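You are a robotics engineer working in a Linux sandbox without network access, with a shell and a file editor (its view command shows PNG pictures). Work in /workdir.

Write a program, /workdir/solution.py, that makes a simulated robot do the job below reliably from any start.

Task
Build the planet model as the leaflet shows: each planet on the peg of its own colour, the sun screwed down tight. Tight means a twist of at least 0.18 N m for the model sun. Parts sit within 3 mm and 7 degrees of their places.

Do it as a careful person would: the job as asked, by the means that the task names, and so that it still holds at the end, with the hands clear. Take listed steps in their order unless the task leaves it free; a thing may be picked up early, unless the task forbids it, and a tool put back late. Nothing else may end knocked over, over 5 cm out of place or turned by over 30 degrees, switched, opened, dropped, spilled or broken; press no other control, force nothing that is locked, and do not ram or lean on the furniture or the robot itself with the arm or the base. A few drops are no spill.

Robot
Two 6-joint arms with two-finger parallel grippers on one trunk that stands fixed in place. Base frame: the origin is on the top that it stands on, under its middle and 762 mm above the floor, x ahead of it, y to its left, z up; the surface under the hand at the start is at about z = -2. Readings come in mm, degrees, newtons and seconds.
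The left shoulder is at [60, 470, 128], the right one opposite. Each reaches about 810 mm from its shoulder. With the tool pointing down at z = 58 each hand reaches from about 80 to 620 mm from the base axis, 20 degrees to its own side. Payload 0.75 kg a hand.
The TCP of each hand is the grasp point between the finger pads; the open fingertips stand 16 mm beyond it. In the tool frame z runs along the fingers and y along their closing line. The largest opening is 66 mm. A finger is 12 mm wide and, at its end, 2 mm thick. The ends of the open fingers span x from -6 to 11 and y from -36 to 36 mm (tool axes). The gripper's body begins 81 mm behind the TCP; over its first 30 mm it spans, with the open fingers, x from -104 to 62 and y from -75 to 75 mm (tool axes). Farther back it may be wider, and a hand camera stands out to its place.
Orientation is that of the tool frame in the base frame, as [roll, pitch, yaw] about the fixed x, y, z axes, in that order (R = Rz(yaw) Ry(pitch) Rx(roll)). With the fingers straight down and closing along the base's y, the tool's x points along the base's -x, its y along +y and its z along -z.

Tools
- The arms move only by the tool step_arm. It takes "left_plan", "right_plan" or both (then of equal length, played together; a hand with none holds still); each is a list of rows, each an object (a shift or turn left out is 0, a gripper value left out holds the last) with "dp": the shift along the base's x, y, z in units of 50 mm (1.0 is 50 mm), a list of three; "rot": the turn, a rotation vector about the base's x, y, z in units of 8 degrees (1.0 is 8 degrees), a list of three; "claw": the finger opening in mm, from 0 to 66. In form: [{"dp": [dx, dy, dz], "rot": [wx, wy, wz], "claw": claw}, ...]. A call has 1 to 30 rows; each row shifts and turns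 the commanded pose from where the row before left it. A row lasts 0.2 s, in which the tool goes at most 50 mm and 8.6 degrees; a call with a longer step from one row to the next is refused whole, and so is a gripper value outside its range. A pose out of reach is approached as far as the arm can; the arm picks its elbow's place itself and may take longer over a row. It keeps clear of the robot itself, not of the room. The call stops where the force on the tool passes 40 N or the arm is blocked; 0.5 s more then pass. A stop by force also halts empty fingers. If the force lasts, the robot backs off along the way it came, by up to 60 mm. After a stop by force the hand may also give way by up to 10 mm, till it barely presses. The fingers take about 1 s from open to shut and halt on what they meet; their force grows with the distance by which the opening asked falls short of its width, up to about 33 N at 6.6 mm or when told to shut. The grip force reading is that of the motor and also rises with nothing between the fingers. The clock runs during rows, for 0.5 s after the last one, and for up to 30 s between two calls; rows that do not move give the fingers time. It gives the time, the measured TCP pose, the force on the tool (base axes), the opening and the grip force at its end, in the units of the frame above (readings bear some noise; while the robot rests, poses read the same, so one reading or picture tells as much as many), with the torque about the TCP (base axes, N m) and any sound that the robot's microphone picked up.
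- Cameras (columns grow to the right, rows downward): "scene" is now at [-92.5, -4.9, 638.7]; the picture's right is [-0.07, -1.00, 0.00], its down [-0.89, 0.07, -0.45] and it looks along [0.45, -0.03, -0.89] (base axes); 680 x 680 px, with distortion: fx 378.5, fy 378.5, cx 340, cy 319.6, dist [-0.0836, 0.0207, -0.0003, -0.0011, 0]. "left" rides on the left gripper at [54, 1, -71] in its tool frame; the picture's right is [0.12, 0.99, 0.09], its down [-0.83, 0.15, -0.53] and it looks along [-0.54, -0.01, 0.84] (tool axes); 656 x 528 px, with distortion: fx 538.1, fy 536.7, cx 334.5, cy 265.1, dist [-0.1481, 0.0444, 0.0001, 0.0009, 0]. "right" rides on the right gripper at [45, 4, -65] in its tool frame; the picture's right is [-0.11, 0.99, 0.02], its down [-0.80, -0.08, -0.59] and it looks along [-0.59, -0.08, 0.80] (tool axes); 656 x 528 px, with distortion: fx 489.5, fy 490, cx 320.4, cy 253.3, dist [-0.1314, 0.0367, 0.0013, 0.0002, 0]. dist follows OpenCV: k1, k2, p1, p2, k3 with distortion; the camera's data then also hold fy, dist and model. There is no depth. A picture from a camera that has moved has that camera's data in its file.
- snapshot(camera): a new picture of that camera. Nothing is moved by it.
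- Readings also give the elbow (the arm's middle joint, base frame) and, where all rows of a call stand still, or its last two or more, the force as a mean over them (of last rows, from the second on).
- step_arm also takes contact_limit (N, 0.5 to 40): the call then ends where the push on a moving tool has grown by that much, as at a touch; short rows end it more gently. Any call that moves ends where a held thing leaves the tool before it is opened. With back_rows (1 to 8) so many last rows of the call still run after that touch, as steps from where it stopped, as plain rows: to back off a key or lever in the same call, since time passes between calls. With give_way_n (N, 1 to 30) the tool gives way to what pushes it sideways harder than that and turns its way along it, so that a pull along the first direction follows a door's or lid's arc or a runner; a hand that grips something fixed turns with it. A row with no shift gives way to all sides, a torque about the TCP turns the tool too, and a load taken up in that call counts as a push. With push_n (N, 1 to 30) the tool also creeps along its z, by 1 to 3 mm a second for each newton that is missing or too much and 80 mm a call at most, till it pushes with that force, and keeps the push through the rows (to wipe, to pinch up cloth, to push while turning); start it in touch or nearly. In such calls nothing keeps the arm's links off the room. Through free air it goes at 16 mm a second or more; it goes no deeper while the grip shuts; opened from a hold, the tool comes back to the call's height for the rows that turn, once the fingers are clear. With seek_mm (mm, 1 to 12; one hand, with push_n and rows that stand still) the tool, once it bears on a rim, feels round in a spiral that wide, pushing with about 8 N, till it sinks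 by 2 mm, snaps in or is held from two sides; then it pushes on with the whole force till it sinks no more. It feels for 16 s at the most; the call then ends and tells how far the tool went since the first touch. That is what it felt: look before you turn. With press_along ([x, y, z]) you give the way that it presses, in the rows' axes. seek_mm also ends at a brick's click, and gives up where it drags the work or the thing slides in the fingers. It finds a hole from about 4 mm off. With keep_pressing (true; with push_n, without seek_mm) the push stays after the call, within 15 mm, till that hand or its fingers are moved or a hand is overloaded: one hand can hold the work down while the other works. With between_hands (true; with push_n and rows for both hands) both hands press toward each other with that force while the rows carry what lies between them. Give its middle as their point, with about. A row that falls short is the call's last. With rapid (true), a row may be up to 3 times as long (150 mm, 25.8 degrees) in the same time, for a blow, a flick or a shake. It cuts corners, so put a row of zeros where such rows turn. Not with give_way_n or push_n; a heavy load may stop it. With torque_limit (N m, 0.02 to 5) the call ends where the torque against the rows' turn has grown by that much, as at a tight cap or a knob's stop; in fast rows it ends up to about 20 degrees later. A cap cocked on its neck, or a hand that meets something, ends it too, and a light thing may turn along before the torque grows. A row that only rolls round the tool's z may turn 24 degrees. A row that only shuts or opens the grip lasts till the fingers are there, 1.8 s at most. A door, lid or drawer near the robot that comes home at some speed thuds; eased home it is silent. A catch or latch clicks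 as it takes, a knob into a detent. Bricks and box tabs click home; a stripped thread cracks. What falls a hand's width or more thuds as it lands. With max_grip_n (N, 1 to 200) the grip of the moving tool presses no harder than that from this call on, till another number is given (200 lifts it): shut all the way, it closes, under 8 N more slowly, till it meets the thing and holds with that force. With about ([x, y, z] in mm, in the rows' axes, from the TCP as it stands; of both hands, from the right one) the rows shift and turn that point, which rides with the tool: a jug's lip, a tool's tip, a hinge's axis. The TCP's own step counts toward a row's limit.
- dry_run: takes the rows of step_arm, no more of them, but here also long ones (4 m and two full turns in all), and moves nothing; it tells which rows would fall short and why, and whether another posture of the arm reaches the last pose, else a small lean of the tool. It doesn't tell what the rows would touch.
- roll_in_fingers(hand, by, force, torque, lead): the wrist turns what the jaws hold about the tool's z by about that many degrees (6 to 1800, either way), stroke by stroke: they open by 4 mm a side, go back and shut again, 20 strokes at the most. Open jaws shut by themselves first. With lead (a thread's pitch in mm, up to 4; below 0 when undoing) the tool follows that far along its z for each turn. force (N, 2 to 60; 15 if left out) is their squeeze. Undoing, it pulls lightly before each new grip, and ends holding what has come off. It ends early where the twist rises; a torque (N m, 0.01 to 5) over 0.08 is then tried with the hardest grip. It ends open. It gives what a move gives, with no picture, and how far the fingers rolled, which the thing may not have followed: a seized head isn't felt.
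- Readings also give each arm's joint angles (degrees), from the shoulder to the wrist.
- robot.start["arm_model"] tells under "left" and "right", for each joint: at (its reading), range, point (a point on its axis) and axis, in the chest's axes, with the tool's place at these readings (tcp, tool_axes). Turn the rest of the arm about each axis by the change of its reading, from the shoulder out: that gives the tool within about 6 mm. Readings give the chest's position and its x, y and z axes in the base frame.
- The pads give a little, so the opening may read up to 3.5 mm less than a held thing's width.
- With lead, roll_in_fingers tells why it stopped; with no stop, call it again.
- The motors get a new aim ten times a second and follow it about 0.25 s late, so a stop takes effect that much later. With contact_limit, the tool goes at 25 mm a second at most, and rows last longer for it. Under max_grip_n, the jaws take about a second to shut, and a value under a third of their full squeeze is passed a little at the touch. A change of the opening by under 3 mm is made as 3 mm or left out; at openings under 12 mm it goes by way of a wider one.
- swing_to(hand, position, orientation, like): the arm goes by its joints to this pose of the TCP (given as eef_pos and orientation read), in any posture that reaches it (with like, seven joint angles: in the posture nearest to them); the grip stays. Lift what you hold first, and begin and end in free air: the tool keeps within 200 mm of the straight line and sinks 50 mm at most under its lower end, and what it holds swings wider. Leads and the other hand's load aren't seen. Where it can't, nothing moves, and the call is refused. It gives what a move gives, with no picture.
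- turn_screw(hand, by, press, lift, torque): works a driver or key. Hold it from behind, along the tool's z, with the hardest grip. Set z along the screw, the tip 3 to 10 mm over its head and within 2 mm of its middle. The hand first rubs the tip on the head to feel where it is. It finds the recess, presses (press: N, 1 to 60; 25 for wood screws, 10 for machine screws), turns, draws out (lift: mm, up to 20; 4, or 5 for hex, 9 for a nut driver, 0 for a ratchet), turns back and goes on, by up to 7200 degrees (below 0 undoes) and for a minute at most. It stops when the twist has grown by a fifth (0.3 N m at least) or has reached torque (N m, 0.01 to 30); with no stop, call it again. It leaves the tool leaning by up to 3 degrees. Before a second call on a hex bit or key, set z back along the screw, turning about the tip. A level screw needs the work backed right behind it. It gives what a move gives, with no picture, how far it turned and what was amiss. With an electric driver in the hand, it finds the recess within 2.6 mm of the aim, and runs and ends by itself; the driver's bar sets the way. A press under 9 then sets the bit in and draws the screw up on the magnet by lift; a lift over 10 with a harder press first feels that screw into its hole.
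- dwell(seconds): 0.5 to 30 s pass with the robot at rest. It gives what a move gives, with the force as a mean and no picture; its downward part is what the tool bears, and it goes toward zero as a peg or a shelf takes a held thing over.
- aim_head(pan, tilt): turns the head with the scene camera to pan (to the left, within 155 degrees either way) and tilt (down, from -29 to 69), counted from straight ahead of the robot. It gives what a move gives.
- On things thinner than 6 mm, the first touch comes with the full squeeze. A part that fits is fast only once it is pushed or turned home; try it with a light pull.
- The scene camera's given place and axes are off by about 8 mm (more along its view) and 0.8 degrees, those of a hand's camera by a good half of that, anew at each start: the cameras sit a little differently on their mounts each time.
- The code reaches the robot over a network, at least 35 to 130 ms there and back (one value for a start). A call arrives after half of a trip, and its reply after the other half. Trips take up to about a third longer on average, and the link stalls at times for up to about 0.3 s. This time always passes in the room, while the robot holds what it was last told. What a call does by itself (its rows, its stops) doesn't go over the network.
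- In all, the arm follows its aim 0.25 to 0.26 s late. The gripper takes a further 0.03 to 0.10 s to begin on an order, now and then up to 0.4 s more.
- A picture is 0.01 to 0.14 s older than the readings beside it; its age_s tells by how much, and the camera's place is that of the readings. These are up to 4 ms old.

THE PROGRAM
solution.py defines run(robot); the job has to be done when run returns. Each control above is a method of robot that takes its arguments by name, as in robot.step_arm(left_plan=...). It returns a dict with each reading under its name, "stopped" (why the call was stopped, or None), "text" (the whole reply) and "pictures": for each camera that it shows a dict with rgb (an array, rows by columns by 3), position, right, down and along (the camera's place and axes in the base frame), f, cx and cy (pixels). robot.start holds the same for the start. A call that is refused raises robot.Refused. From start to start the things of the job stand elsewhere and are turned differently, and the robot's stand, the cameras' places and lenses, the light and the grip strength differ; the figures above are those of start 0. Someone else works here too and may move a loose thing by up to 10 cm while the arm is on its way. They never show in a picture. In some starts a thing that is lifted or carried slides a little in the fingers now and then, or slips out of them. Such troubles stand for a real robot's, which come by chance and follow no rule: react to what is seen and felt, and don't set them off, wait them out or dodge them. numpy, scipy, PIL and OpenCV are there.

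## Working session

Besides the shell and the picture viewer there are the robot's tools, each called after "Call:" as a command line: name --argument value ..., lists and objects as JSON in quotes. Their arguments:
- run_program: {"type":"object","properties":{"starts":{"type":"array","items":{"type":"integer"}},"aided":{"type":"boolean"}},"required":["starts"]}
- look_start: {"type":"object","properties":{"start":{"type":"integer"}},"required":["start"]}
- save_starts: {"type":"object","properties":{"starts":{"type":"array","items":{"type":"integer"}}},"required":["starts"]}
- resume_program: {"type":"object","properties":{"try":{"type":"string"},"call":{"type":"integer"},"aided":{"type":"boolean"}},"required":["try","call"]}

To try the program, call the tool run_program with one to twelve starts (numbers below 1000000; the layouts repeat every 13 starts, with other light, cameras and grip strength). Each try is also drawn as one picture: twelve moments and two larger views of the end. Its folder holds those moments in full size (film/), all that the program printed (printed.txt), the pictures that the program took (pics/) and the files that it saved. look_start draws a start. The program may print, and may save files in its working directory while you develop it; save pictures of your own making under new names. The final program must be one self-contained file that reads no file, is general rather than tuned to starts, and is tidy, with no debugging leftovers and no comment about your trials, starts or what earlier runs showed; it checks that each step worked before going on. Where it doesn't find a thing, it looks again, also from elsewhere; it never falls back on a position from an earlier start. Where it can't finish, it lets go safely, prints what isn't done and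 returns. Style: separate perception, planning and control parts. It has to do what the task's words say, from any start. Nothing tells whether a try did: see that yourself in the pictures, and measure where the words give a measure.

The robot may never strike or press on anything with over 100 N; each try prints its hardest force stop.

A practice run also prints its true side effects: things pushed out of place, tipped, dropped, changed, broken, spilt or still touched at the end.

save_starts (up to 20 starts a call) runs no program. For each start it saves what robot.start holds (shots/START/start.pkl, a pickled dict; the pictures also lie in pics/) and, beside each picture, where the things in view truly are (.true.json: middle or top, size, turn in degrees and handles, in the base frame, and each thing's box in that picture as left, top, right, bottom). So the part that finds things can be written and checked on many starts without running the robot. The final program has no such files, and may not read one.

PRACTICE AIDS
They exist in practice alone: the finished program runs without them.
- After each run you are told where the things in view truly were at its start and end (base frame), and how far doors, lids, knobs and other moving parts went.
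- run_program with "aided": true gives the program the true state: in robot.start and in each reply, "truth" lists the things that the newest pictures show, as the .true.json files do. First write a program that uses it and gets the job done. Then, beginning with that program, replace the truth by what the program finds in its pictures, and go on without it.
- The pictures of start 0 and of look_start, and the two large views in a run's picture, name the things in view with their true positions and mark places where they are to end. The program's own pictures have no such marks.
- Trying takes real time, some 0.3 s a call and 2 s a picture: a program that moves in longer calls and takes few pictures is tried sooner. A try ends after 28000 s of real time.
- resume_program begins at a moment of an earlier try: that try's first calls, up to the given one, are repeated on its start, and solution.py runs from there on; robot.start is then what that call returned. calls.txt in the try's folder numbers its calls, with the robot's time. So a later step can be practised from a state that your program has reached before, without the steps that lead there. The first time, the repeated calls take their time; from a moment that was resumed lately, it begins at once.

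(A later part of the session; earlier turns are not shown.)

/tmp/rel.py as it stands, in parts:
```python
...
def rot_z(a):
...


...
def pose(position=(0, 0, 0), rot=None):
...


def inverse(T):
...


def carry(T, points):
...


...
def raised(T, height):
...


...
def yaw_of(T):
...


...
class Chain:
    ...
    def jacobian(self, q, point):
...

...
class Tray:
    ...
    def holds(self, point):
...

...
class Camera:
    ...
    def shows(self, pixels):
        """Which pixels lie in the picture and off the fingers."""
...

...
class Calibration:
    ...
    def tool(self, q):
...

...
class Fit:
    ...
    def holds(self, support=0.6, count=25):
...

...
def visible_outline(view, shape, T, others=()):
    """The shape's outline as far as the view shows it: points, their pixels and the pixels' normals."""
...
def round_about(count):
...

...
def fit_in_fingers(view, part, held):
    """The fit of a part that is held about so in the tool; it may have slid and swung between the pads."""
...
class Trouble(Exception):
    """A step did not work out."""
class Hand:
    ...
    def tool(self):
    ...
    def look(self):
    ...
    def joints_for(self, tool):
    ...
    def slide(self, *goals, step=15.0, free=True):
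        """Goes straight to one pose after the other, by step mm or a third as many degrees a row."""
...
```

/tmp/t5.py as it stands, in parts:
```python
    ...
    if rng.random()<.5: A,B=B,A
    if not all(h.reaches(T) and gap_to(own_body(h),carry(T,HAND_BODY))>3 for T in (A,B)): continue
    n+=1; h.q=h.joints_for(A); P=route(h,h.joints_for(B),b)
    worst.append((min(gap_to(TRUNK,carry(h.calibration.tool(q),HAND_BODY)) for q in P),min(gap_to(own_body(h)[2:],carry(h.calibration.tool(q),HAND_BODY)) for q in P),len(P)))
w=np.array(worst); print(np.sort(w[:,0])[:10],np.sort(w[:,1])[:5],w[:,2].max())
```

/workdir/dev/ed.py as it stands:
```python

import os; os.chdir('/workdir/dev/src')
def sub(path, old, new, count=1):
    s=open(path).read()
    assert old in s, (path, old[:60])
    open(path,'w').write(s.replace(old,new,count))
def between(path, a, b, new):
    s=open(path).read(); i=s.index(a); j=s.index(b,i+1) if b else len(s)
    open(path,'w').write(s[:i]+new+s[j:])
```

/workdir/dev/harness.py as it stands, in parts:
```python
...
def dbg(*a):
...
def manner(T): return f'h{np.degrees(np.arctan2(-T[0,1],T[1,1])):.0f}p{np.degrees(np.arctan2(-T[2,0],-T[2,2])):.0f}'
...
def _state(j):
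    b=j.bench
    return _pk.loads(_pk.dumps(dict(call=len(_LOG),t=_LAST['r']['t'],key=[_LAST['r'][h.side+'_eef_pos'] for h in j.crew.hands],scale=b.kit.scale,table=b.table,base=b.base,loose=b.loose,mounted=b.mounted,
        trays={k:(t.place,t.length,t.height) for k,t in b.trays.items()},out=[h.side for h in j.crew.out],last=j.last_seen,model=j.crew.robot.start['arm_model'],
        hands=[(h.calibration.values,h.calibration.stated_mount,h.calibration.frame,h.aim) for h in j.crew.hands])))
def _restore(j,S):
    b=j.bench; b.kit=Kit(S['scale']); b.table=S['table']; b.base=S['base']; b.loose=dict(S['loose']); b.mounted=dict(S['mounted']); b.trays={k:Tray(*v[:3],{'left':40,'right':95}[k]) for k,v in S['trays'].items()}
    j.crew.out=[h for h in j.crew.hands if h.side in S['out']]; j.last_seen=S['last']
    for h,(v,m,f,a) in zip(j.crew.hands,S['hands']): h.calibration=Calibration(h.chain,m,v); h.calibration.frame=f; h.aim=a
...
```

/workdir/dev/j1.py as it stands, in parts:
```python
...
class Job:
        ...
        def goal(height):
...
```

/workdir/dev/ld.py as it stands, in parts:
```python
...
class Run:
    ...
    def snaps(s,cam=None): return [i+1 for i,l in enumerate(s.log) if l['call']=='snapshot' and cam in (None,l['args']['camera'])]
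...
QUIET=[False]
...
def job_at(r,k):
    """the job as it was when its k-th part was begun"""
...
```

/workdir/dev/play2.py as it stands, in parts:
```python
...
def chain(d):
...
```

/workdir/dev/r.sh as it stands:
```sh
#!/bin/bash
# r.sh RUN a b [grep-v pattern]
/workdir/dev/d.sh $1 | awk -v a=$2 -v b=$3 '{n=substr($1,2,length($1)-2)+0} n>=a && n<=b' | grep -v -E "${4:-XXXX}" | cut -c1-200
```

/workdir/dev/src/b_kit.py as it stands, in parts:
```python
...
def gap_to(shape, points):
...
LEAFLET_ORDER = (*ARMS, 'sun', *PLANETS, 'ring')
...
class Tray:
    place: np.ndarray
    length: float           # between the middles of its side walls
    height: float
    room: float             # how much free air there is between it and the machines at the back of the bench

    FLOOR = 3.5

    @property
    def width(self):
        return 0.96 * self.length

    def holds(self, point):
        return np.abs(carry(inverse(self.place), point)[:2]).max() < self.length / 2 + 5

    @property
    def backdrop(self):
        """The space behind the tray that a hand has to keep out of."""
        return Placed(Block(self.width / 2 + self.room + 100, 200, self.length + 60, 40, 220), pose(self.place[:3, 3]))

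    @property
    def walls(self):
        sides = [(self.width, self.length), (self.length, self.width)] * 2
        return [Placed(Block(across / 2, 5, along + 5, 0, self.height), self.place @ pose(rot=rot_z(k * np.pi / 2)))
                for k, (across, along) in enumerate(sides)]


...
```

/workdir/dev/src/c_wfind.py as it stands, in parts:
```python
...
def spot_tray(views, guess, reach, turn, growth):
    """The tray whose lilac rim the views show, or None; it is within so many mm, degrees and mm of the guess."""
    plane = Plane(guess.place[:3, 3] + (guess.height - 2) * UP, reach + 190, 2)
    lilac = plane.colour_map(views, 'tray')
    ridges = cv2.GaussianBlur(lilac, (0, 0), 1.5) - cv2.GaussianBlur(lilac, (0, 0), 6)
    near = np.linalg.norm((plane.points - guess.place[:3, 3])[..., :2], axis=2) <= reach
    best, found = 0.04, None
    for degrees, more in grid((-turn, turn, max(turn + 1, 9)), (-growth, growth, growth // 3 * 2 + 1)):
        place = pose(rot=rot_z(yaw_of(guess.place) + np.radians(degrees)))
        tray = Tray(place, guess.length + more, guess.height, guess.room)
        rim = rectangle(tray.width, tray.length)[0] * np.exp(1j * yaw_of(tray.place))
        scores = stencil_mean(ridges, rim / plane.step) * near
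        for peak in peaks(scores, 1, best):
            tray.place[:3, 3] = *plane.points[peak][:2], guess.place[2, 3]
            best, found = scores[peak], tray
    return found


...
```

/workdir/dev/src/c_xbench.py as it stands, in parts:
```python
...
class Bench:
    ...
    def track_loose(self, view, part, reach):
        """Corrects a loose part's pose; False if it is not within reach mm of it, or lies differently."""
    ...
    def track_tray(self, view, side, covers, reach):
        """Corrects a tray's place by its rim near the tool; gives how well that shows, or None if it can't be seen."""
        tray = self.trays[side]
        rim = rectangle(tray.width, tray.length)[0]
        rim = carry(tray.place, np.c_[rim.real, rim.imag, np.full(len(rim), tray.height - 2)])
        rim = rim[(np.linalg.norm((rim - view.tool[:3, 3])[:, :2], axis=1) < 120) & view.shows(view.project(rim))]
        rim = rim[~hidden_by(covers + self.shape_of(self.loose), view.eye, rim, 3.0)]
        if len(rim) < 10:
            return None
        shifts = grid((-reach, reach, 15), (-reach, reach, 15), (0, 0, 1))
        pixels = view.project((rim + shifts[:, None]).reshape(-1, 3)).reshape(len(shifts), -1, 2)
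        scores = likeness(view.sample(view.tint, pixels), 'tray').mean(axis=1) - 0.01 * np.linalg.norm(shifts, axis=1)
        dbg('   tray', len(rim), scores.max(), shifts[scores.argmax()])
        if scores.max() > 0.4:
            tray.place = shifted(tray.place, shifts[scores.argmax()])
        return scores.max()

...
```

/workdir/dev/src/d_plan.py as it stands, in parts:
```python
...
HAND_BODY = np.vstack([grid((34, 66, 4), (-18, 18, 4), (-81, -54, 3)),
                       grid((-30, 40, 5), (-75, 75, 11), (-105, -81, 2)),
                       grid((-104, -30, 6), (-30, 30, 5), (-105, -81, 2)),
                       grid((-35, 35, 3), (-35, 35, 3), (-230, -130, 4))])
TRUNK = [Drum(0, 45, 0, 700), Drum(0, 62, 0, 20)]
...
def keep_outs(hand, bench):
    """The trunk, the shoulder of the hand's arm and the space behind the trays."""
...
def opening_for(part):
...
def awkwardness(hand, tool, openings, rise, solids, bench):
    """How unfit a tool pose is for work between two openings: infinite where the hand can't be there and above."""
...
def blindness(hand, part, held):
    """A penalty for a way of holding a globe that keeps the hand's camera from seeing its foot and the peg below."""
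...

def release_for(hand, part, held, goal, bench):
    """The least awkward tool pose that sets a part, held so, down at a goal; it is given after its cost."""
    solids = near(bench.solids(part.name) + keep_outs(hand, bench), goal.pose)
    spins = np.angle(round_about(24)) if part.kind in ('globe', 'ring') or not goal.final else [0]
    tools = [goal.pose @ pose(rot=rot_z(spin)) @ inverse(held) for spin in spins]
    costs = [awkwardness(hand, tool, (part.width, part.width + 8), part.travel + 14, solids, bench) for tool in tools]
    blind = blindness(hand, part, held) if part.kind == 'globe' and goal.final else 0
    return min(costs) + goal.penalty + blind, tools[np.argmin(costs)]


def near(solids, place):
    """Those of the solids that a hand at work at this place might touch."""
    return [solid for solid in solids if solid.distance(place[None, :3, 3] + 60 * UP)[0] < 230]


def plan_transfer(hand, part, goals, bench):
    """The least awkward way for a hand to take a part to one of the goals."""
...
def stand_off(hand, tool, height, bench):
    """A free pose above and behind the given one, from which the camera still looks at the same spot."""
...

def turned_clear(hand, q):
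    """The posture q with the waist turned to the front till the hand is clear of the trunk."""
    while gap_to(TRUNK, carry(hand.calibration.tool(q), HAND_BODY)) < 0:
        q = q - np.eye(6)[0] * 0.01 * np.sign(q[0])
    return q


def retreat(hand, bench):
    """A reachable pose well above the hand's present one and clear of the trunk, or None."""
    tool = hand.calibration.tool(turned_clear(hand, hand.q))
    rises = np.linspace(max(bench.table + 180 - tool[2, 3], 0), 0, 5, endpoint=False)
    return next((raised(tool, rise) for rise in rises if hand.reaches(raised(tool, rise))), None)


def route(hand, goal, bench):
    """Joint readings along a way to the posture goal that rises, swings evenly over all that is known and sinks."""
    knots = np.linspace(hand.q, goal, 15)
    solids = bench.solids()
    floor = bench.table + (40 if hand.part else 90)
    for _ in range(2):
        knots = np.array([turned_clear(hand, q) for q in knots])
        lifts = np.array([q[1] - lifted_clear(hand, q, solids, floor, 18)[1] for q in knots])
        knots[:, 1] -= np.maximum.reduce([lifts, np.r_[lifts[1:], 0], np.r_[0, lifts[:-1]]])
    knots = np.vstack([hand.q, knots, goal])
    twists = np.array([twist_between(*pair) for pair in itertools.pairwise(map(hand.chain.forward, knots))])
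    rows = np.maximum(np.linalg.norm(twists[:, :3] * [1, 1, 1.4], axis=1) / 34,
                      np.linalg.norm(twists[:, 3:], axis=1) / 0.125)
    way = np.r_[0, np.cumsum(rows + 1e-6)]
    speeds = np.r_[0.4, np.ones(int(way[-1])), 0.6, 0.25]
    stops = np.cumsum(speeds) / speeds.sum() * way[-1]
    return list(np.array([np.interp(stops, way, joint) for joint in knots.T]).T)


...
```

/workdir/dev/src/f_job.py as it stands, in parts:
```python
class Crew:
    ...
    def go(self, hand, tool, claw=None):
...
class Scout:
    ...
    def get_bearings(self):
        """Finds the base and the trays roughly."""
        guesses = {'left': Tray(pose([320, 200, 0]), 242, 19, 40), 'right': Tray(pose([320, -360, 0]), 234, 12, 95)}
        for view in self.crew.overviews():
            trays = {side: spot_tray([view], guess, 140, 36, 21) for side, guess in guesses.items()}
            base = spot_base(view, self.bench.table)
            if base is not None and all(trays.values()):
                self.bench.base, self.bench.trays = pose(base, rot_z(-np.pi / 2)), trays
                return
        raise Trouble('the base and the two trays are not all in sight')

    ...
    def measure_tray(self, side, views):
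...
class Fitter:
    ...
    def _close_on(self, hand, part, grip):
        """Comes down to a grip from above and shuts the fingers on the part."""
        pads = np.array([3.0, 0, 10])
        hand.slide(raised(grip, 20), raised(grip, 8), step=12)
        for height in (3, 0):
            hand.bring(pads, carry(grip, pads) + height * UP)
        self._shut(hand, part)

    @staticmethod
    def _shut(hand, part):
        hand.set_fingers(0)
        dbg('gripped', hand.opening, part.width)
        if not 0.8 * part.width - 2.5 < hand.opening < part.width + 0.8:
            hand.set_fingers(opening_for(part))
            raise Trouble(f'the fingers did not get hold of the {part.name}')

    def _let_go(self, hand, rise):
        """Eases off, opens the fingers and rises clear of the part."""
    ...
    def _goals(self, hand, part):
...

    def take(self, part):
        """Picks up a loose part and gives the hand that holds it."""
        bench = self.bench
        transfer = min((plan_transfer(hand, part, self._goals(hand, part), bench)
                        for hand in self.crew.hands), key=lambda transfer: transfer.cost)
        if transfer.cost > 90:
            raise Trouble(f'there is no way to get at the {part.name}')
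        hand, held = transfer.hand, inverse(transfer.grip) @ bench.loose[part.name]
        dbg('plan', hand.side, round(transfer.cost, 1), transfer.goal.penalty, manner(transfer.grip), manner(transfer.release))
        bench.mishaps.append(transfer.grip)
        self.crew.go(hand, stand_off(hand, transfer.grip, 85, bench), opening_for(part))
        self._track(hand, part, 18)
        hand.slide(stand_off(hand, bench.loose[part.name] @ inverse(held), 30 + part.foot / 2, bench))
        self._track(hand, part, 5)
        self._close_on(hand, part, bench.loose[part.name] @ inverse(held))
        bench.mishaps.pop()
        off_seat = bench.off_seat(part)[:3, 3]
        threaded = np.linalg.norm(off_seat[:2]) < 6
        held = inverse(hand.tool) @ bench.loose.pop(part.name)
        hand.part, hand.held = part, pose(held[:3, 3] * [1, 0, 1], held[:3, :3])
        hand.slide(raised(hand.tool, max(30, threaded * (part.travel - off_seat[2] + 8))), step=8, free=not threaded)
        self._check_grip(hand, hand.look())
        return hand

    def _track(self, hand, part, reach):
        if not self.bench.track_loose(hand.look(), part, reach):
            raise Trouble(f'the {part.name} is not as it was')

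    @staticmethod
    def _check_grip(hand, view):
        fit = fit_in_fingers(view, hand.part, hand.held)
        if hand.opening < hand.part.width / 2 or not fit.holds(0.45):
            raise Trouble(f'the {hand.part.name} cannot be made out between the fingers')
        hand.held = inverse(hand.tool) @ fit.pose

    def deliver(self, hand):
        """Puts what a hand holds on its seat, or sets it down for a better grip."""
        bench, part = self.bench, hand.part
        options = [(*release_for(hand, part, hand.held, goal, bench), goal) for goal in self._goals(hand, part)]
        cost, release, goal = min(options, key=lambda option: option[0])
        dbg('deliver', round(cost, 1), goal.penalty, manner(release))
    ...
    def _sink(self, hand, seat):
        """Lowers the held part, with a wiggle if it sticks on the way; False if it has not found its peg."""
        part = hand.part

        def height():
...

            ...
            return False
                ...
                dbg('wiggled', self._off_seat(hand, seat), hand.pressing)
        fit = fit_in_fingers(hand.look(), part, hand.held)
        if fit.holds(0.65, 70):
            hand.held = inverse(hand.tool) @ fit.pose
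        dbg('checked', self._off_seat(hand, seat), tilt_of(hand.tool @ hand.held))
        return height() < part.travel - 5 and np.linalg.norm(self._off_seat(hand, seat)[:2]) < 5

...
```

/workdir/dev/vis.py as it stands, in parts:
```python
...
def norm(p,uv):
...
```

View /tmp/a.png

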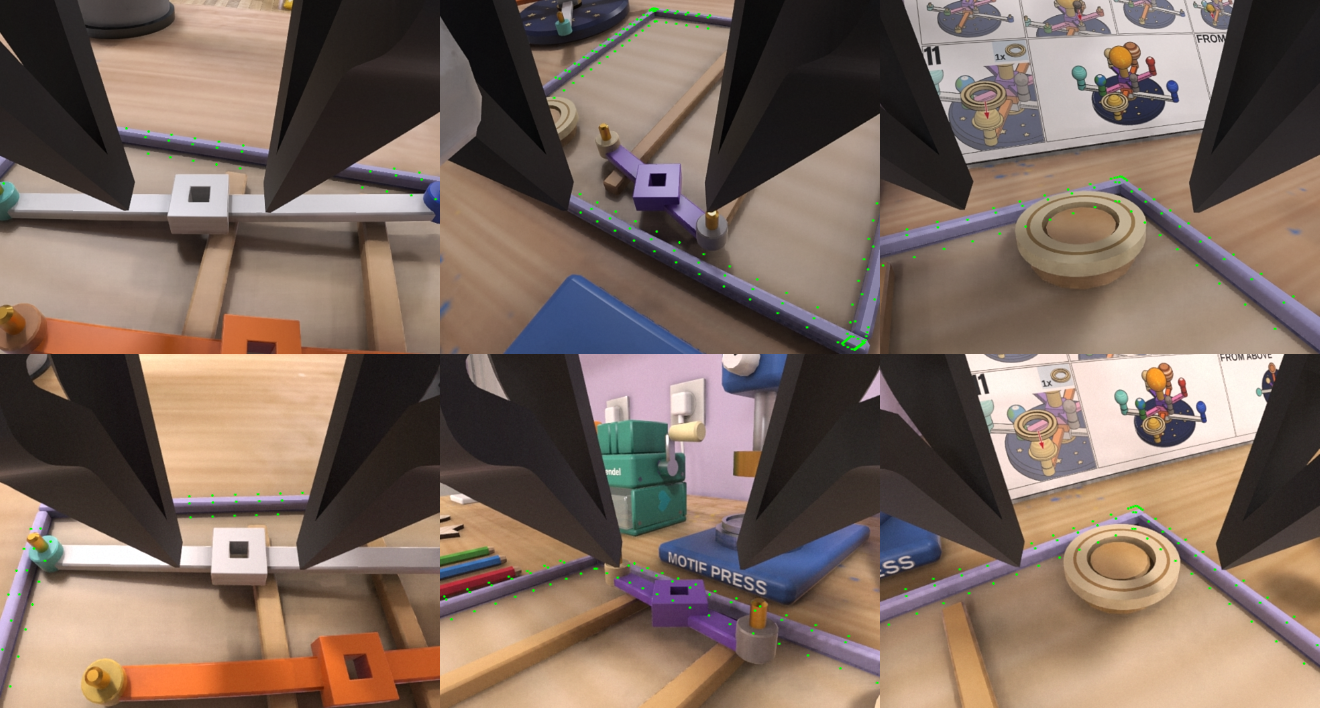

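```bash
cd /workdir && cat > /tmp/e.py <<'E'
exec(open('/workdir/dev/ed.py').read())
sub('b_kit.py','''    height: float
    room''','''    room''')
sub('b_kit.py','''    FLOOR = 3.5
''','''    FLOOR = 3.5
    HEIGHT = 12.0
''')
sub('b_kit.py','along + 5, 0, self.height)','along + 5, 0, self.HEIGHT)')
sub('c_wfind.py','''        place = pose(rot=rot_z(yaw_of(guess.place) + np.radians(degrees)))
        tray = Tray(place, guess.length + more, guess.height, guess.room)
''','''        tray = Tray(pose(rot=rot_z(yaw_of(guess.place) + np.radians(degrees))), guess.length + more, guess.room)
''')
sub('c_wfind.py','(guess.height - 2)','(Tray.HEIGHT - 2)')
sub('c_xbench.py','tray.height - 2','Tray.HEIGHT - 2')
sub('f_job.py',"242, 19, 40), 'right': Tray(pose([320, -360, 0]), 234, 12, 95)}","248, 34), 'right': Tray(pose([320, -360, 0]), 234, 95)}")
between('f_job.py','    def take(self, part):','    @staticmethod\n    def _check_grip','''    def take(self, part):
        """Picks up a loose part and gives the hand that holds it."""
        bench = self.bench
        transfer = min((plan_transfer(hand, part, self._goals(hand, part), bench)
                        for hand in self.crew.hands), key=lambda transfer: transfer.cost)
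        if transfer.cost > 90:
            raise Trouble(f'there is no way to get at the {part.name}')
        hand, held = transfer.hand, inverse(transfer.grip) @ bench.loose[part.name]
        dbg('plan', hand.side, round(transfer.cost, 1), transfer.goal.penalty, manner(transfer.grip), manner(transfer.release))
        bench.mishaps.append(transfer.grip)
        self.crew.go(hand, stand_off(hand, transfer.grip, 85, bench), opening_for(part))
        self._track(hand, part, 18)
        hand.slide(stand_off(hand, bench.loose[part.name] @ inverse(held), 30 + part.foot / 2, bench))
        rim_before = self._track(hand, part, 5)
        self._close_on(hand, part, bench.loose[part.name] @ inverse(held))
        grip = hand.tool
        self._lift(hand, part)
        view = hand.look()
        if rim_before > 0.7 and bench.track_tray(view, hand.side, hand.load, 5) < 0.4:
            hand.slide(raised(grip, 2), step=5, free=False)
            self._let_go(hand, 30)
            raise Trouble(f'the tray came along with the {part.name}')
        bench.mishaps.pop()
        self._check_grip(hand, view)
        return hand

    def _track(self, hand, part, reach):
        """Corrects the poses of a loose part and of the tray, and gives how well the tray's rim shows."""
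        view = hand.look()
        if not self.bench.track_loose(view, part, reach):
            raise Trouble(f'the {part.name} is not as it was')
        return self.bench.track_tray(view, hand.side, [], reach)

    def _lift(self, hand, part):
        """Lifts the part that the fingers have shut on, and off its peg if it sits on that."""
        off_seat = self.bench.off_seat(part)[:3, 3]
        threaded = np.linalg.norm(off_seat[:2]) < 6
        held = inverse(hand.tool) @ self.bench.loose.pop(part.name)
        hand.part, hand.held = part, pose(held[:3, 3] * [1, 0, 1], held[:3, :3])
        hand.slide(raised(hand.tool, max(30, threaded * (part.travel - off_seat[2] + 8))), step=8, free=not threaded)

''')
sub('c_xbench.py','''gives how well that shows, or None if it can't be seen."""''','''gives how well that shows, or NaN if out of sight."""''')
sub('c_xbench.py','''        if len(rim) < 10:
            return None
''','''        if len(rim) < 10:
            return np.nan
''')
E
python /tmp/e.py
sed -i "s/Tray(\*v\[:3\],{'left':40,'right':95}\[k\])/Tray(*v[:2],{'left':34,'right':95}[k])/; s/(t.place,t.length,t.height)/(t.place,t.length)/" dev/ld.py dev/harness.py
cat > /tmp/t4.py <<'E'
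exec(open('/workdir/dev/ld.py').read()); QUIET[0]=True
import sys
for name in sys.argv[1:]:
    r=Run(name); out=[]; j=job_at(r,0)
    j.scout.measure_tray('left',[r.view(i) for i in r.snaps('left') if i<=j.call][-2:]); tray=j.bench.trays['left']
    for k,S in enumerate(r.notes['states']):
        j=job_at(r,k); n=LEAFLET_ORDER[k] if k<14 else None; j.bench.trays['left']=tray
        if n is None or n not in j.bench.loose: continue
        part=j.bench.kit.parts[n]
        if part.carrier not in ('base',*j.bench.mounted): continue
        tr=min((plan_transfer(h,part,j.fitter._goals(h,part),j.bench) for h in j.crew.hands),key=lambda t:t.cost)
        if tr.hand is None: out.append(n+' NONE'); continue
        h=tr.hand; h.opening=opening_for(part); B=[t.backdrop for t in j.bench.trays.values()]
        A=stand_off(h,tr.grip,85,j.bench); A2=stand_off(h,tr.grip,30+part.foot/2,j.bench)
        g=lambda T:gap_to(B,carry(T,HAND_BODY))
        g1=min(g(h.calibration.tool(q)) for q in route(h,h.joints_for(A),j.bench))
        h.q=h.joints_for(raised(tr.grip,30)); h.part=part; h.held=inverse(tr.grip)@j.bench.loose.pop(n)
        g2=min(g(h.calibration.tool(q)) for q in route(h,h.joints_for(raised(tr.release,part.travel+10)),j.bench))
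        G=[g1,g(A),g(A2),g(tr.grip),g2]
        if tr.cost>6 or min(G)<7: out.append(f'{n[:4]} {tr.cost:.0f}{"!" if not tr.goal.final else ""} {manner(tr.grip)} {np.round(G).astype(int).tolist()}')
    print(name,'|'.join(out))
E
export OMP_NUM_THREADS=1 OPENBLAS_NUM_THREADS=1; ls runs | grep -E "^0(19|20|21)_" | xargs -P2 -n1 python /tmp/t4.py
```

```text
019_start1 merc 18 h-15p44 [32, 32, 56, 18, 19]
019_start2 purp 8 h169p-24 [10, 10, 11, 15, 16]|ring 2 h-45p20 [36, 61, 28, 7, 18]
019_start3 purp 12 h-51p30 [25, 33, 24, 5, -19]|ring 2 h-150p-12 [2, 13, 7, 13, 16]
019_start4 purp 6 h-15p31 [67, 68, 45, 16, 16]
020_start45 ring 2 h-150p-12 [-2, 7, 10, 18, 24]
020_start47 purp 6 h38p31 [53, 53, 34, 10, 12]|eart 6 h60p6 [113, 121, 102, 85, 86]|ring 3 h150p-13 [4, 14, 9, 14, 18]
020_start48 purp 8 h-21p30 [51, 54, 35, 8, 6]|ring 5 h165p-22 [4, 12, 17, 20, 25]
020_start49 purp 5 h47p21 [55, 55, 27, 7, 7]
021_start57 purp 18! h-142p-13 [9, 9, 6, 9, 13]
021_start52 purp 6 h45p31 [33, 47, 30, 8, 8]
021_start59 purp 6 h-39p21 [54, 75, 37, 11, -16]|ring 5 h150p-22 [-2, 12, 15, 20, 21]
021_start62 purp 5 h47p21 [45, 45, 26, 7, 7]|ring 1 h-60p20 [40, 44, 24, 7, 16]
021_start64 purp 4 h-57p11 [36, 44, 19, 6, 8]|ring 3 h-150p-12 [-2, 5, 9, 17, 22]
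021_start63 oran 5 h-173p19 [2, 12, 55, 72, 82]|purp 18! h-151p-13 [10, 10, 6, 10, 14]|ring 2 h-135p-12 [-3, 7, 5, 7, 16]
```

```bash
cd /workdir && cat > /tmp/e.py <<'E'
exec(open('/workdir/dev/ed.py').read())
between('d_plan.py','def turned_clear','def retreat','''def pushed_clear(hand, q, bench):
    """The posture q with the hand pushed ahead of the trunk, or back from behind a tray, as far as is needed."""
    for solids, push in ((TRUNK, 4.0), ([tray.backdrop for tray in bench.trays.values()], -4.0)):
        for _ in range(40):
            tool = hand.calibration.tool(q)
            if gap_to(solids, carry(tool, HAND_BODY)) > 3:
                break
            q = q + np.r_[np.linalg.solve(hand.chain.jacobian(q, tool[:3, 3])[:3, :3], [push, 0, 0]), 0, 0, 0]
    return q


''')
sub('d_plan.py','turned_clear(hand, hand.q)','pushed_clear(hand, hand.q, bench)')
sub('d_plan.py','turned_clear(hand, q) for','pushed_clear(hand, q, bench) for')
sub('d_plan.py',"A reachable pose well above the hand's present one and clear of the trunk, or None.","A free and reachable pose well above the hand's present one, or None.")
E
python /tmp/e.py; sed -i 's/own_body(h)\[2:\]/keep_outs(h,b)[2:4]/; s/own_body(h)/keep_outs(h,b)/' /tmp/t5.py; export OMP_NUM_THREADS=1 OPENBLAS_NUM_THREADS=1; python /tmp/t5.py & python /tmp/t4.py 019_start3 021_start59 021_start63; wait; dev/r.sh 021_start52 299 380 "   model|bring|lower |fit model|^\[[0-9]*\] $|carrier|stem|loose" | tail -27 | cut -c1-130
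```

```text
[-9.66 -2.98 -0.23  1.43  2.06  2.07  2.42  2.74  2.76  3.6 ] [ 2.33  2.83  3.61  4.99 12.51] 51.0
019_start3 purp 12 h-51p30 [25, 33, 24, 5, 4]|ring 2 h-150p-12 [2, 13, 7, 13, 16]
021_start59 purp 6 h-39p21 [54, 75, 37, 11, 5]|ring 5 h150p-22 [4, 12, 15, 20, 21]
021_start63 oran 5 h-173p19 [2, 12, 55, 72, 82]|purp 18! h-151p-13 [10, 10, 6, 10, 14]|ring 2 h-135p-12 [4, 7, 5, 7, 16]
[331] fit held mercury [0.1 0.2 -0.2 -0.5 -0.2 0.3] 0.72 86 2
[331] model [236.1 -2.1 -0.3] yaw -122.8 tilt [-0.3 0.2] 5
[333] hover [0.04 0.12 12.59] aim [0 0 0]
[337] lowered [-0.46 0.55 0.4] of 12.21 True
[338] fit held mercury [-0.2 -0.2 0.3 0.2 0.6 -0.2] 0.67 88 2
[338] checked [-0.86 0.56 0.71] 0.13
[343] model [236 -2.1 -0.1] yaw -123.0 tilt [-0.2 -0.1] 5
[343] fit on seat mercury [-0.1 0.1 0.3 0.6 -0.3 0] 0.66 125
[343] RESULT mercury [-0.1 0.2 0.3] yaw -0.0 tilt [-0.5 -0.6] <mercury [207 -10 82] y87 t0> <base [246 -2 39] y-121 t0>
[343] ===== venus t 606.6 real 929 cpu 62
[343] plan right 1.1 0.0 h-45p6 h12p6
[351] gripped 19.2 21.49
[353] fit held venus [-0.1 -0.1 -0.7 -0.1 0.8 0.2] 0.76 97 2
[353] deliver 0.5 0.0 h11p7
[355] fit held venus [0 0 0 0 0 0] 0.8 97 1
[355] model [237 -1.4 -0.8] yaw -123.0 tilt [-0.1 -0.1] None
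[357] fit held venus [-0.1 -0.1 0.1 0.3 0 -0.1] 0.79 97 2
[357] model [237.1 -2 -0.9] yaw -122.9 tilt [0 -0.1] None
[360] hover [-0.03 0.23 14.27] aim [0 0 0]
[364] lowered [0.65 0.82 9.71] of 12.21 True
[367] fit held venus [0 0 0.1 -0.3 1 0.1] 0.77 97 2
[367] model [237 -2 -0.8] yaw -122.9 tilt [0 -0.1] None
[369] hover [0.29 -0.54 15.21] aim [0 -0.25 0]
[375] lowered [-0.01 0.41 0.88] of 12.21 True
[376] fit held venus [5.2 1.2 -5.7 14.7 -11.6 2.3] 0.83 70 3
[376] checked [10.54 5.09 -3.79] 18.23
[377] TROUBLE the venus has swung between the fingers
```

```bash
cd /workdir && cat > /tmp/e.py <<'E'
exec(open('/workdir/dev/ed.py').read())
sub('f_job.py','''        fit = fit_in_fingers(hand.look(), part, hand.held)
        if fit.holds(0.65, 70):
            hand.held = inverse(hand.tool) @ fit.pose
''','''        view = hand.look()
        fit = fit_in_fingers(view, part, hand.held)
        in_sight, _, _ = visible_outline(view, part.shape, hand.tool @ hand.held, self.bench.solids())
        if fit.holds(0.65, 70) and len(in_sight) >= 70:
            hand.held = inverse(hand.tool) @ fit.pose
''')
between('d_plan.py','def release_for','def near','''def release_for(hand, part, held, goal, bench):
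    """The least awkward tool pose that sets a part, held so, down at a goal; it is given after its cost."""
    solids = near(bench.solids(part.name) + keep_outs(hand, bench), goal.pose)
    spins = np.angle(round_about(24)) if part.kind in ('globe', 'ring') or not goal.final else [0]

    def cost(tool):
        cramped = 0 if goal.final else max(12 - gap_to(solids, carry(tool @ held, part.surface)), 0)
        return awkwardness(hand, tool, (part.width, part.width + 8), part.travel + 14, solids, bench) + cramped ** 2

    tool = min((goal.pose @ pose(rot=rot_z(spin)) @ inverse(held) for spin in spins), key=cost)
    blind = blindness(hand, part, held) if part.kind == 'globe' and goal.final else 0
    return cost(tool) + goal.penalty + blind, tool


''')
E
python /tmp/e.py; dev/mk.sh; python dev/release.py /tmp/rel.py
```

```text
undefined set()
unused set()
unused attrs set()
in sample {'self'}
long 1404              for penalty, tool in (globe_grips(part, at) if part.kind == 'globe' else flat_grips(part, at, bench.table))]
2347 lines
```

Call:
run_program --starts '[75,76,70,68,61]' --aided true

```text
start 75: the program ran to its end; ended at 1049 s after 605 calls; force stops 0; side effects: none; picture: runs/022_start75/film.png
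truly, at the start (base frame, mm): star base middle [331.0, -76.0, 31.0], turned -117.0 degrees; white orbit arm middle [234.0, 205.0, 17.0], turned 93.0 degrees; orange orbit arm middle [288.0, 227.0, 17.0], turned -81.0 degrees; pink orbit arm middle [353.0, 217.0, 17.0], turned -80.0 degrees; purple orbit arm middle [402.0, 239.0, 17.0], turned 93.0 degrees; planet mercury middle [244.0, -458.0, 11.0], turned -78.0 degrees; planet venus middle [322.0, -415.0, 12.0], turned -150.0 degrees; planet earth middle [318.0, -297.0, 13.0], turned -68.0 degrees; planet mars middle [383.0, -331.0, 12.0], turned 38.0 degrees; planet jupiter middle [329.0, -374.0, 20.0], turned 78.0 degrees; planet saturn middle [257.0, -366.0, 17.0], turned 36.0 degrees; planet uranus middle [223.0, -326.0, 15.0], turned 34.0 degrees; planet neptune middle [387.0, -268.0, 15.0], turned 97.0 degrees; planet ring middle [409.0, 127.0, 11.0], turned -78.0 degrees; model sun middle [387.0, -399.0, 30.0], turned -52.0 degrees; parts tray middle [319.0, 210.0, 2.0], turned -87.0 degrees
truly, at the end (base frame, mm): star base middle [211.0, -19.0, 31.0], turned -114.0 degrees; white orbit arm middle [209.0, -23.0, 23.0], turned -116.0 degrees; orange orbit arm middle [205.0, -16.0, 35.0], turned 155.0 degrees; pink orbit arm middle [213.0, -24.0, 46.0], turned -71.0 degrees; purple orbit arm middle [216.0, -17.0, 57.0], turned 21.0 degrees; planet mercury middle [176.0, -32.0, 72.0], turned -73.0 degrees; planet venus middle [255.0, -2.0, 74.0], turned -56.0 degrees; planet earth middle [194.0, 31.0, 63.0], turned -110.0 degrees; planet mars middle [232.0, -80.0, 62.0], turned 70.0 degrees; planet jupiter middle [276.0, -49.0, 59.0], turned 127.0 degrees; planet saturn middle [133.0, 18.0, 55.0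], turned 150.0 degrees; planet uranus middle [250.0, 61.0, 43.0], turned 63.0 degrees; planet neptune middle [168.0, -108.0, 42.0], turned 160.0 degrees; planet ring middle [133.0, 17.0, 61.0], turned -16.0 degrees; model sun middle [211.0, -19.0, 91.0], turned -157.0 degrees; blunt pencil middle [296.0, 425.0, -4.0], turned 93.0 degrees
truly, parts that move: motif dial turns from 0 (shut) to 70 (open) degrees: 0 at the start, 0 to 0 on the way, 0 at the end
The sun is tight at 0.33 N m.
The planet model is built.

start 76: the program ran to its end; ended at 1086 s after 605 calls; force stops 0; side effects: none; picture: runs/022_start76/film.png
truly, at the start (base frame, mm): star base middle [350.0, -88.0, 31.0], turned -97.0 degrees; white orbit arm middle [241.0, 149.0, 15.0], turned 99.0 degrees; orange orbit arm middle [297.0, 183.0, 15.0], turned 96.0 degrees; pink orbit arm middle [367.0, 174.0, 15.0], turned 85.0 degrees; purple orbit arm middle [418.0, 180.0, 15.0], turned -107.0 degrees; planet mercury middle [405.0, -318.0, 11.0], turned 13.0 degrees; planet venus middle [244.0, -272.0, 12.0], turned -96.0 degrees; planet earth middle [357.0, -393.0, 13.0], turned -121.0 degrees; planet mars middle [291.0, -405.0, 12.0], turned 32.0 degrees; planet jupiter middle [358.0, -327.0, 20.0], turned -135.0 degrees; planet saturn middle [260.0, -356.0, 17.0], turned 166.0 degrees; planet uranus middle [421.0, -235.0, 15.0], turned 115.0 degrees; planet neptune middle [332.0, -270.0, 15.0], turned 89.0 degrees; planet ring middle [406.0, 75.0, 9.0], turned 76.0 degrees; model sun middle [433.0, -378.0, 30.0], turned 93.0 degrees; crank sharpener middle [552.0, 398.0, 56.0], turned -86.0 degrees
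truly, at the end (base frame, mm): star base middle [233.0, -61.0, 31.0], turned -141.0 degrees; white orbit arm middle [229.0, -64.0, 24.0], turned -142.0 degrees; orange orbit arm middle [228.0, -54.0, 35.0], turned 128.0 degrees; pink orbit arm middle [232.0, -66.0, 47.0], turned -96.0 degrees; purple orbit arm middle [237.0, -61.0, 59.0], turned -6.0 degrees; planet mercury middle [194.0, -56.0, 74.0], turned 8.0 degrees; planet venus middle [281.0, -65.0, 76.0], turned -134.0 degrees; planet earth middle [239.0, -6.0, 64.0], turned -173.0 degrees; planet mars middle [225.0, -126.0, 63.0], turned 86.0 degrees; planet jupiter middle [278.0, -119.0, 60.0], turned -112.0 degrees; planet saturn middle [178.0, 11.0, 57.0], turned -111.0 degrees; planet uranus middle [305.0, -5.0, 44.0], turned 166.0 degrees; planet neptune middle [152.0, -122.0, 43.0], turned 127.0 degrees; planet ring middle [178.0, 11.0, 62.0], turned 53.0 degrees; model sun middle [233.0, -61.0, 94.0], turned -78.0 degrees; blunt pencil middle [316.0, 405.0, -5.0], turned 90.0 degrees
truly, parts that move: motif dial turns from 0 (shut) to 70 (open) degrees: 70 at the start, 70 to 70 on the way, 70 at the end; bead heat press switch slides from 0 (shut) to 14 (open) mm: 0 at the start, 0 to 0 on the way, 0 at the end
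The sun is tight at 0.36 N m.
Trying again: the venus is not as it was.
The planet model is built.

start 70: the program ran to its end; ended at 1096 s after 633 calls; force stops 0; side effects: none; picture: runs/022_start70/film.png
truly, at the start (base frame, mm): star base middle [338.0, -100.0, 31.0], turned -127.0 degrees; white orbit arm middle [256.0, 170.0, 15.0], turned -96.0 degrees; orange orbit arm middle [307.0, 174.0, 15.0], turned -96.0 degrees; pink orbit arm middle [358.0, 180.0, 15.0], turned -96.0 degrees; purple orbit arm middle [408.0, 176.0, 15.0], turned -96.0 degrees; planet mercury middle [235.0, -473.0, 11.0], turned -86.0 degrees; planet venus middle [378.0, -391.0, 13.0], turned -86.0 degrees; planet earth middle [226.0, -326.0, 13.0], turned -86.0 degrees; planet mars middle [309.0, -469.0, 12.0], turned -86.0 degrees; planet jupiter middle [304.0, -395.0, 20.0], turned -86.0 degrees; planet saturn middle [231.0, -400.0, 17.0], turned -86.0 degrees; planet uranus middle [373.0, -317.0, 16.0], turned -86.0 degrees; planet neptune middle [300.0, -322.0, 15.0], turned -86.0 degrees; planet ring middle [397.0, 77.0, 10.0], turned -96.0 degrees; model sun middle [379.0, -461.0, 30.0], turned -86.0 degrees; wooden star middle [396.0, 530.0, -4.0], turned -37.0 degrees
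truly, at the end (base frame, mm): star base middle [226.0, -41.0, 31.0], turned -139.0 degrees; white orbit arm middle [222.0, -45.0, 24.0], turned -140.0 degrees; orange orbit arm middle [221.0, -36.0, 35.0], turned 130.0 degrees; pink orbit arm middle [225.0, -47.0, 46.0], turned -94.0 degrees; purple orbit arm middle [230.0, -42.0, 58.0], turned -3.0 degrees; planet mercury middle [188.0, -40.0, 72.0], turned 15.0 degrees; planet venus middle [273.0, -45.0, 74.0], turned 15.0 degrees; planet earth middle [229.0, 11.0, 63.0], turned -166.0 degrees; planet mars middle [221.0, -105.0, 62.0], turned -16.0 degrees; planet jupiter middle [272.0, -96.0, 59.0], turned -46.0 degrees; planet saturn middle [170.0, 24.0, 56.0], turned 58.0 degrees; planet uranus middle [294.0, 16.0, 43.0], turned -17.0 degrees; planet neptune middle [151.0, -104.0, 43.0], turned -47.0 degrees; planet ring middle [170.0, 24.0, 61.0], turned -130.0 degrees; model sun middle [226.0, -41.0, 91.0], turned -53.0 degrees; parts tray middle [303.0, -395.0, -1.0], turned -86.0 degrees
truly, parts that move: motif dial turns from 0 (shut) to 70 (open) degrees: 0 at the start, 0 to 0 on the way, 0 at the end; bead heat press switch slides from 0 (shut) to 14 (open) mm: 0 at the start, 0 to 0 on the way, 0 at the end
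The sun is tight at 0.38 N m.
Trying again: the uranus has swung between the fingers.
The planet model is built.

start 68: the program ran to its end; ended at 1111 s after 631 calls; force stops 0; side effects: none; picture: runs/022_start68/film.png
truly, at the start (base frame, mm): star base middle [355.0, -3.0, 39.0], turned -80.0 degrees; white orbit arm middle [210.0, 218.0, 23.0], turned 89.0 degrees; orange orbit arm middle [261.0, 219.0, 23.0], turned -77.0 degrees; pink orbit arm middle [311.0, 263.0, 23.0], turned 101.0 degrees; purple orbit arm middle [384.0, 239.0, 23.0], turned -96.0 degrees; planet mercury middle [283.0, -261.0, 18.0], turned -111.0 degrees; planet venus middle [284.0, -419.0, 20.0], turned -66.0 degrees; planet earth middle [381.0, -389.0, 20.0], turned 149.0 degrees; planet mars middle [445.0, -308.0, 19.0], turned 92.0 degrees; planet jupiter middle [355.0, -341.0, 28.0], turned -167.0 degrees; planet saturn middle [303.0, -319.0, 24.0], turned -179.0 degrees; planet uranus middle [435.0, -270.0, 23.0], turned -7.0 degrees; planet neptune middle [386.0, -255.0, 22.0], turned -52.0 degrees; planet ring middle [376.0, 146.0, 17.0], turned 85.0 degrees; model sun middle [474.0, -380.0, 38.0], turned 64.0 degrees; crank sharpener crank middle [494.0, 418.0, 89.0], turned to 0.0 degrees (shut 0.0, open 360.0)
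truly, at the end (base frame, mm): star base middle [227.0, -5.0, 39.0], turned -132.0 degrees; white orbit arm middle [223.0, -8.0, 31.0], turned -135.0 degrees; orange orbit arm middle [221.0, 1.0, 42.0], turned 135.0 degrees; pink orbit arm middle [227.0, -11.0, 54.0], turned -89.0 degrees; purple orbit arm middle [231.0, -5.0, 65.0], turned 2.0 degrees; planet mercury middle [188.0, -6.0, 80.0], turned -123.0 degrees; planet venus middle [275.0, -3.0, 82.0], turned 115.0 degrees; planet earth middle [225.0, 49.0, 71.0], turned -150.0 degrees; planet mars middle [228.0, -70.0, 70.0], turned 77.0 degrees; planet jupiter middle [278.0, -57.0, 67.0], turned -137.0 degrees; planet saturn middle [164.0, 58.0, 64.0], turned -144.0 degrees; planet uranus middle [290.0, 59.0, 51.0], turned 52.0 degrees; planet neptune middle [156.0, -75.0, 50.0], turned -7.0 degrees; planet ring middle [164.0, 57.0, 69.0], turned -139.0 degrees; model sun middle [227.0, -5.0, 100.0], turned 8.0 degrees; blunt pencil middle [243.0, 457.0, 3.0], turned 99.0 degrees
truly, parts that move: crank sharpener crank turns from 0 (shut) to 360 (open) degrees: 0 at the start, 0 to 0 on the way, 0 at the end; motif dial turns from 0 (shut) to 70 (open) degrees: 0 at the start, 0 to 0 on the way, 0 at the end; bead heat press switch slides from 0 (shut) to 14 (open) mm: 0 at the start, 0 to 0 on the way, 0 at the end
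The sun is tight at 0.33 N m.
The planet model is built.

start 61: the program ran to its end; ended at 1193 s after 652 calls; force stops 0; side effects: none; picture: runs/022_start61/film.png
truly, at the start (base frame, mm): star base middle [334.0, -37.0, 36.0], turned -87.0 degrees; white orbit arm middle [245.0, 210.0, 19.0], turned 100.0 degrees; orange orbit arm middle [296.0, 229.0, 19.0], turned -80.0 degrees; pink orbit arm middle [349.0, 265.0, 19.0], turned -79.0 degrees; purple orbit arm middle [410.0, 263.0, 19.0], turned 114.0 degrees; planet mercury middle [415.0, -331.0, 15.0], turned 45.0 degrees; planet venus middle [303.0, -417.0, 17.0], turned -82.0 degrees; planet earth middle [345.0, -280.0, 18.0], turned -61.0 degrees; planet mars middle [260.0, -280.0, 16.0], turned -57.0 degrees; planet jupiter middle [335.0, -345.0, 25.0], turned -143.0 degrees; planet saturn middle [274.0, -358.0, 22.0], turned -80.0 degrees; planet uranus middle [356.0, -393.0, 20.0], turned 32.0 degrees; planet neptune middle [401.0, -279.0, 20.0], turned 129.0 degrees; planet ring middle [418.0, 157.0, 13.0], turned -77.0 degrees; model sun middle [425.0, -438.0, 35.0], turned -110.0 degrees; parts tray middle [324.0, 224.0, 5.0], turned -80.0 degrees
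truly, at the end (base frame, mm): star base middle [233.0, -16.0, 36.0], turned -141.0 degrees; white orbit arm middle [229.0, -19.0, 29.0], turned -144.0 degrees; orange orbit arm middle [228.0, -10.0, 40.0], turned 126.0 degrees; pink orbit arm middle [232.0, -22.0, 42.0], turned -97.0 degrees; purple orbit arm middle [238.0, -17.0, 64.0], turned -6.0 degrees; planet mercury middle [194.0, -12.0, 79.0], turned 100.0 degrees; planet venus middle [282.0, -21.0, 81.0], turned -58.0 degrees; planet earth middle [240.0, 38.0, 70.0], turned -130.0 degrees; planet mars middle [225.0, -83.0, 68.0], turned -35.0 degrees; planet jupiter middle [277.0, -76.0, 65.0], turned -122.0 degrees; planet saturn middle [180.0, 57.0, 62.0], turned 1.0 degrees; planet uranus middle [307.0, 38.0, 49.0], turned 82.0 degrees; planet neptune middle [151.0, -76.0, 48.0], turned 150.0 degrees; planet ring middle [180.0, 56.0, 67.0], turned 21.0 degrees; model sun middle [233.0, -16.0, 99.0], turned -78.0 degrees; blunt pencil middle [280.0, 443.0, 0.0], turned 96.0 degrees
truly, parts that move: motif dial turns from 0 (shut) to 70 (open) degrees: 0 at the start, 0 to 0 on the way, 0 at the end
Trying again: stopped in row 10 (left hand): the held thing left the tool; the commanded pose is now the measured one.
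Trying again: the pink is not seen on its seat.
Trying again: the pink is not as it was.
The sun is tight at 0.36 N m.
The planet model is built.
```

```bash
cd /workdir; ls; ls -d runs/* 2>/dev/null | tail; cat dev/s.sh; cat dev/r.sh; cat dev/d.sh; wc -l dev/src/*
```

```text
__pycache__
dev
pics
runs
shots
solution.py
start0
runs/021_start57
runs/021_start59
runs/021_start62
runs/021_start63
runs/021_start64
runs/022_start61
runs/022_start68
runs/022_start70
runs/022_start75
runs/022_start76
#!/bin/bash
for d in /workdir/runs/$1_*; do echo "--- $(basename $d)"; /workdir/dev/d.sh $(basename $d) | grep -E "=====|lowered|TROUBLE|END" | sed 's/TROUBLE //; s/; the commanded.*//' | awk '/=====/{printf " %s%s:", $1,$3; next} /lowered/{printf "L"; next} {printf " {%s}", $0}'; echo; done
#!/bin/bash
# r.sh RUN a b [grep-v pattern]
/workdir/dev/d.sh $1 | awk -v a=$2 -v b=$3 '{n=substr($1,2,length($1)-2)+0} n>=a && n<=b' | grep -v -E "${4:-XXXX}" | cut -c1-200
#!/bin/bash
sed -e "s/  */ /g; s/\[ /[/g; s/ \]/]/g; s/\. / /g; s/\.\]/]/g; s/-0 /0 /g; s/-0\]/0]/g; s/, / /g" /workdir/runs/$1/dbg.txt
   176 dev/src/a_head.py
   276 dev/src/b_kit.py
   367 dev/src/c_view.py
   236 dev/src/c_wfind.py
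   214 dev/src/c_xbench.py
   294 dev/src/d_plan.py
   198 dev/src/e_hand.py
   617 dev/src/f_job.py
  2378 total
```

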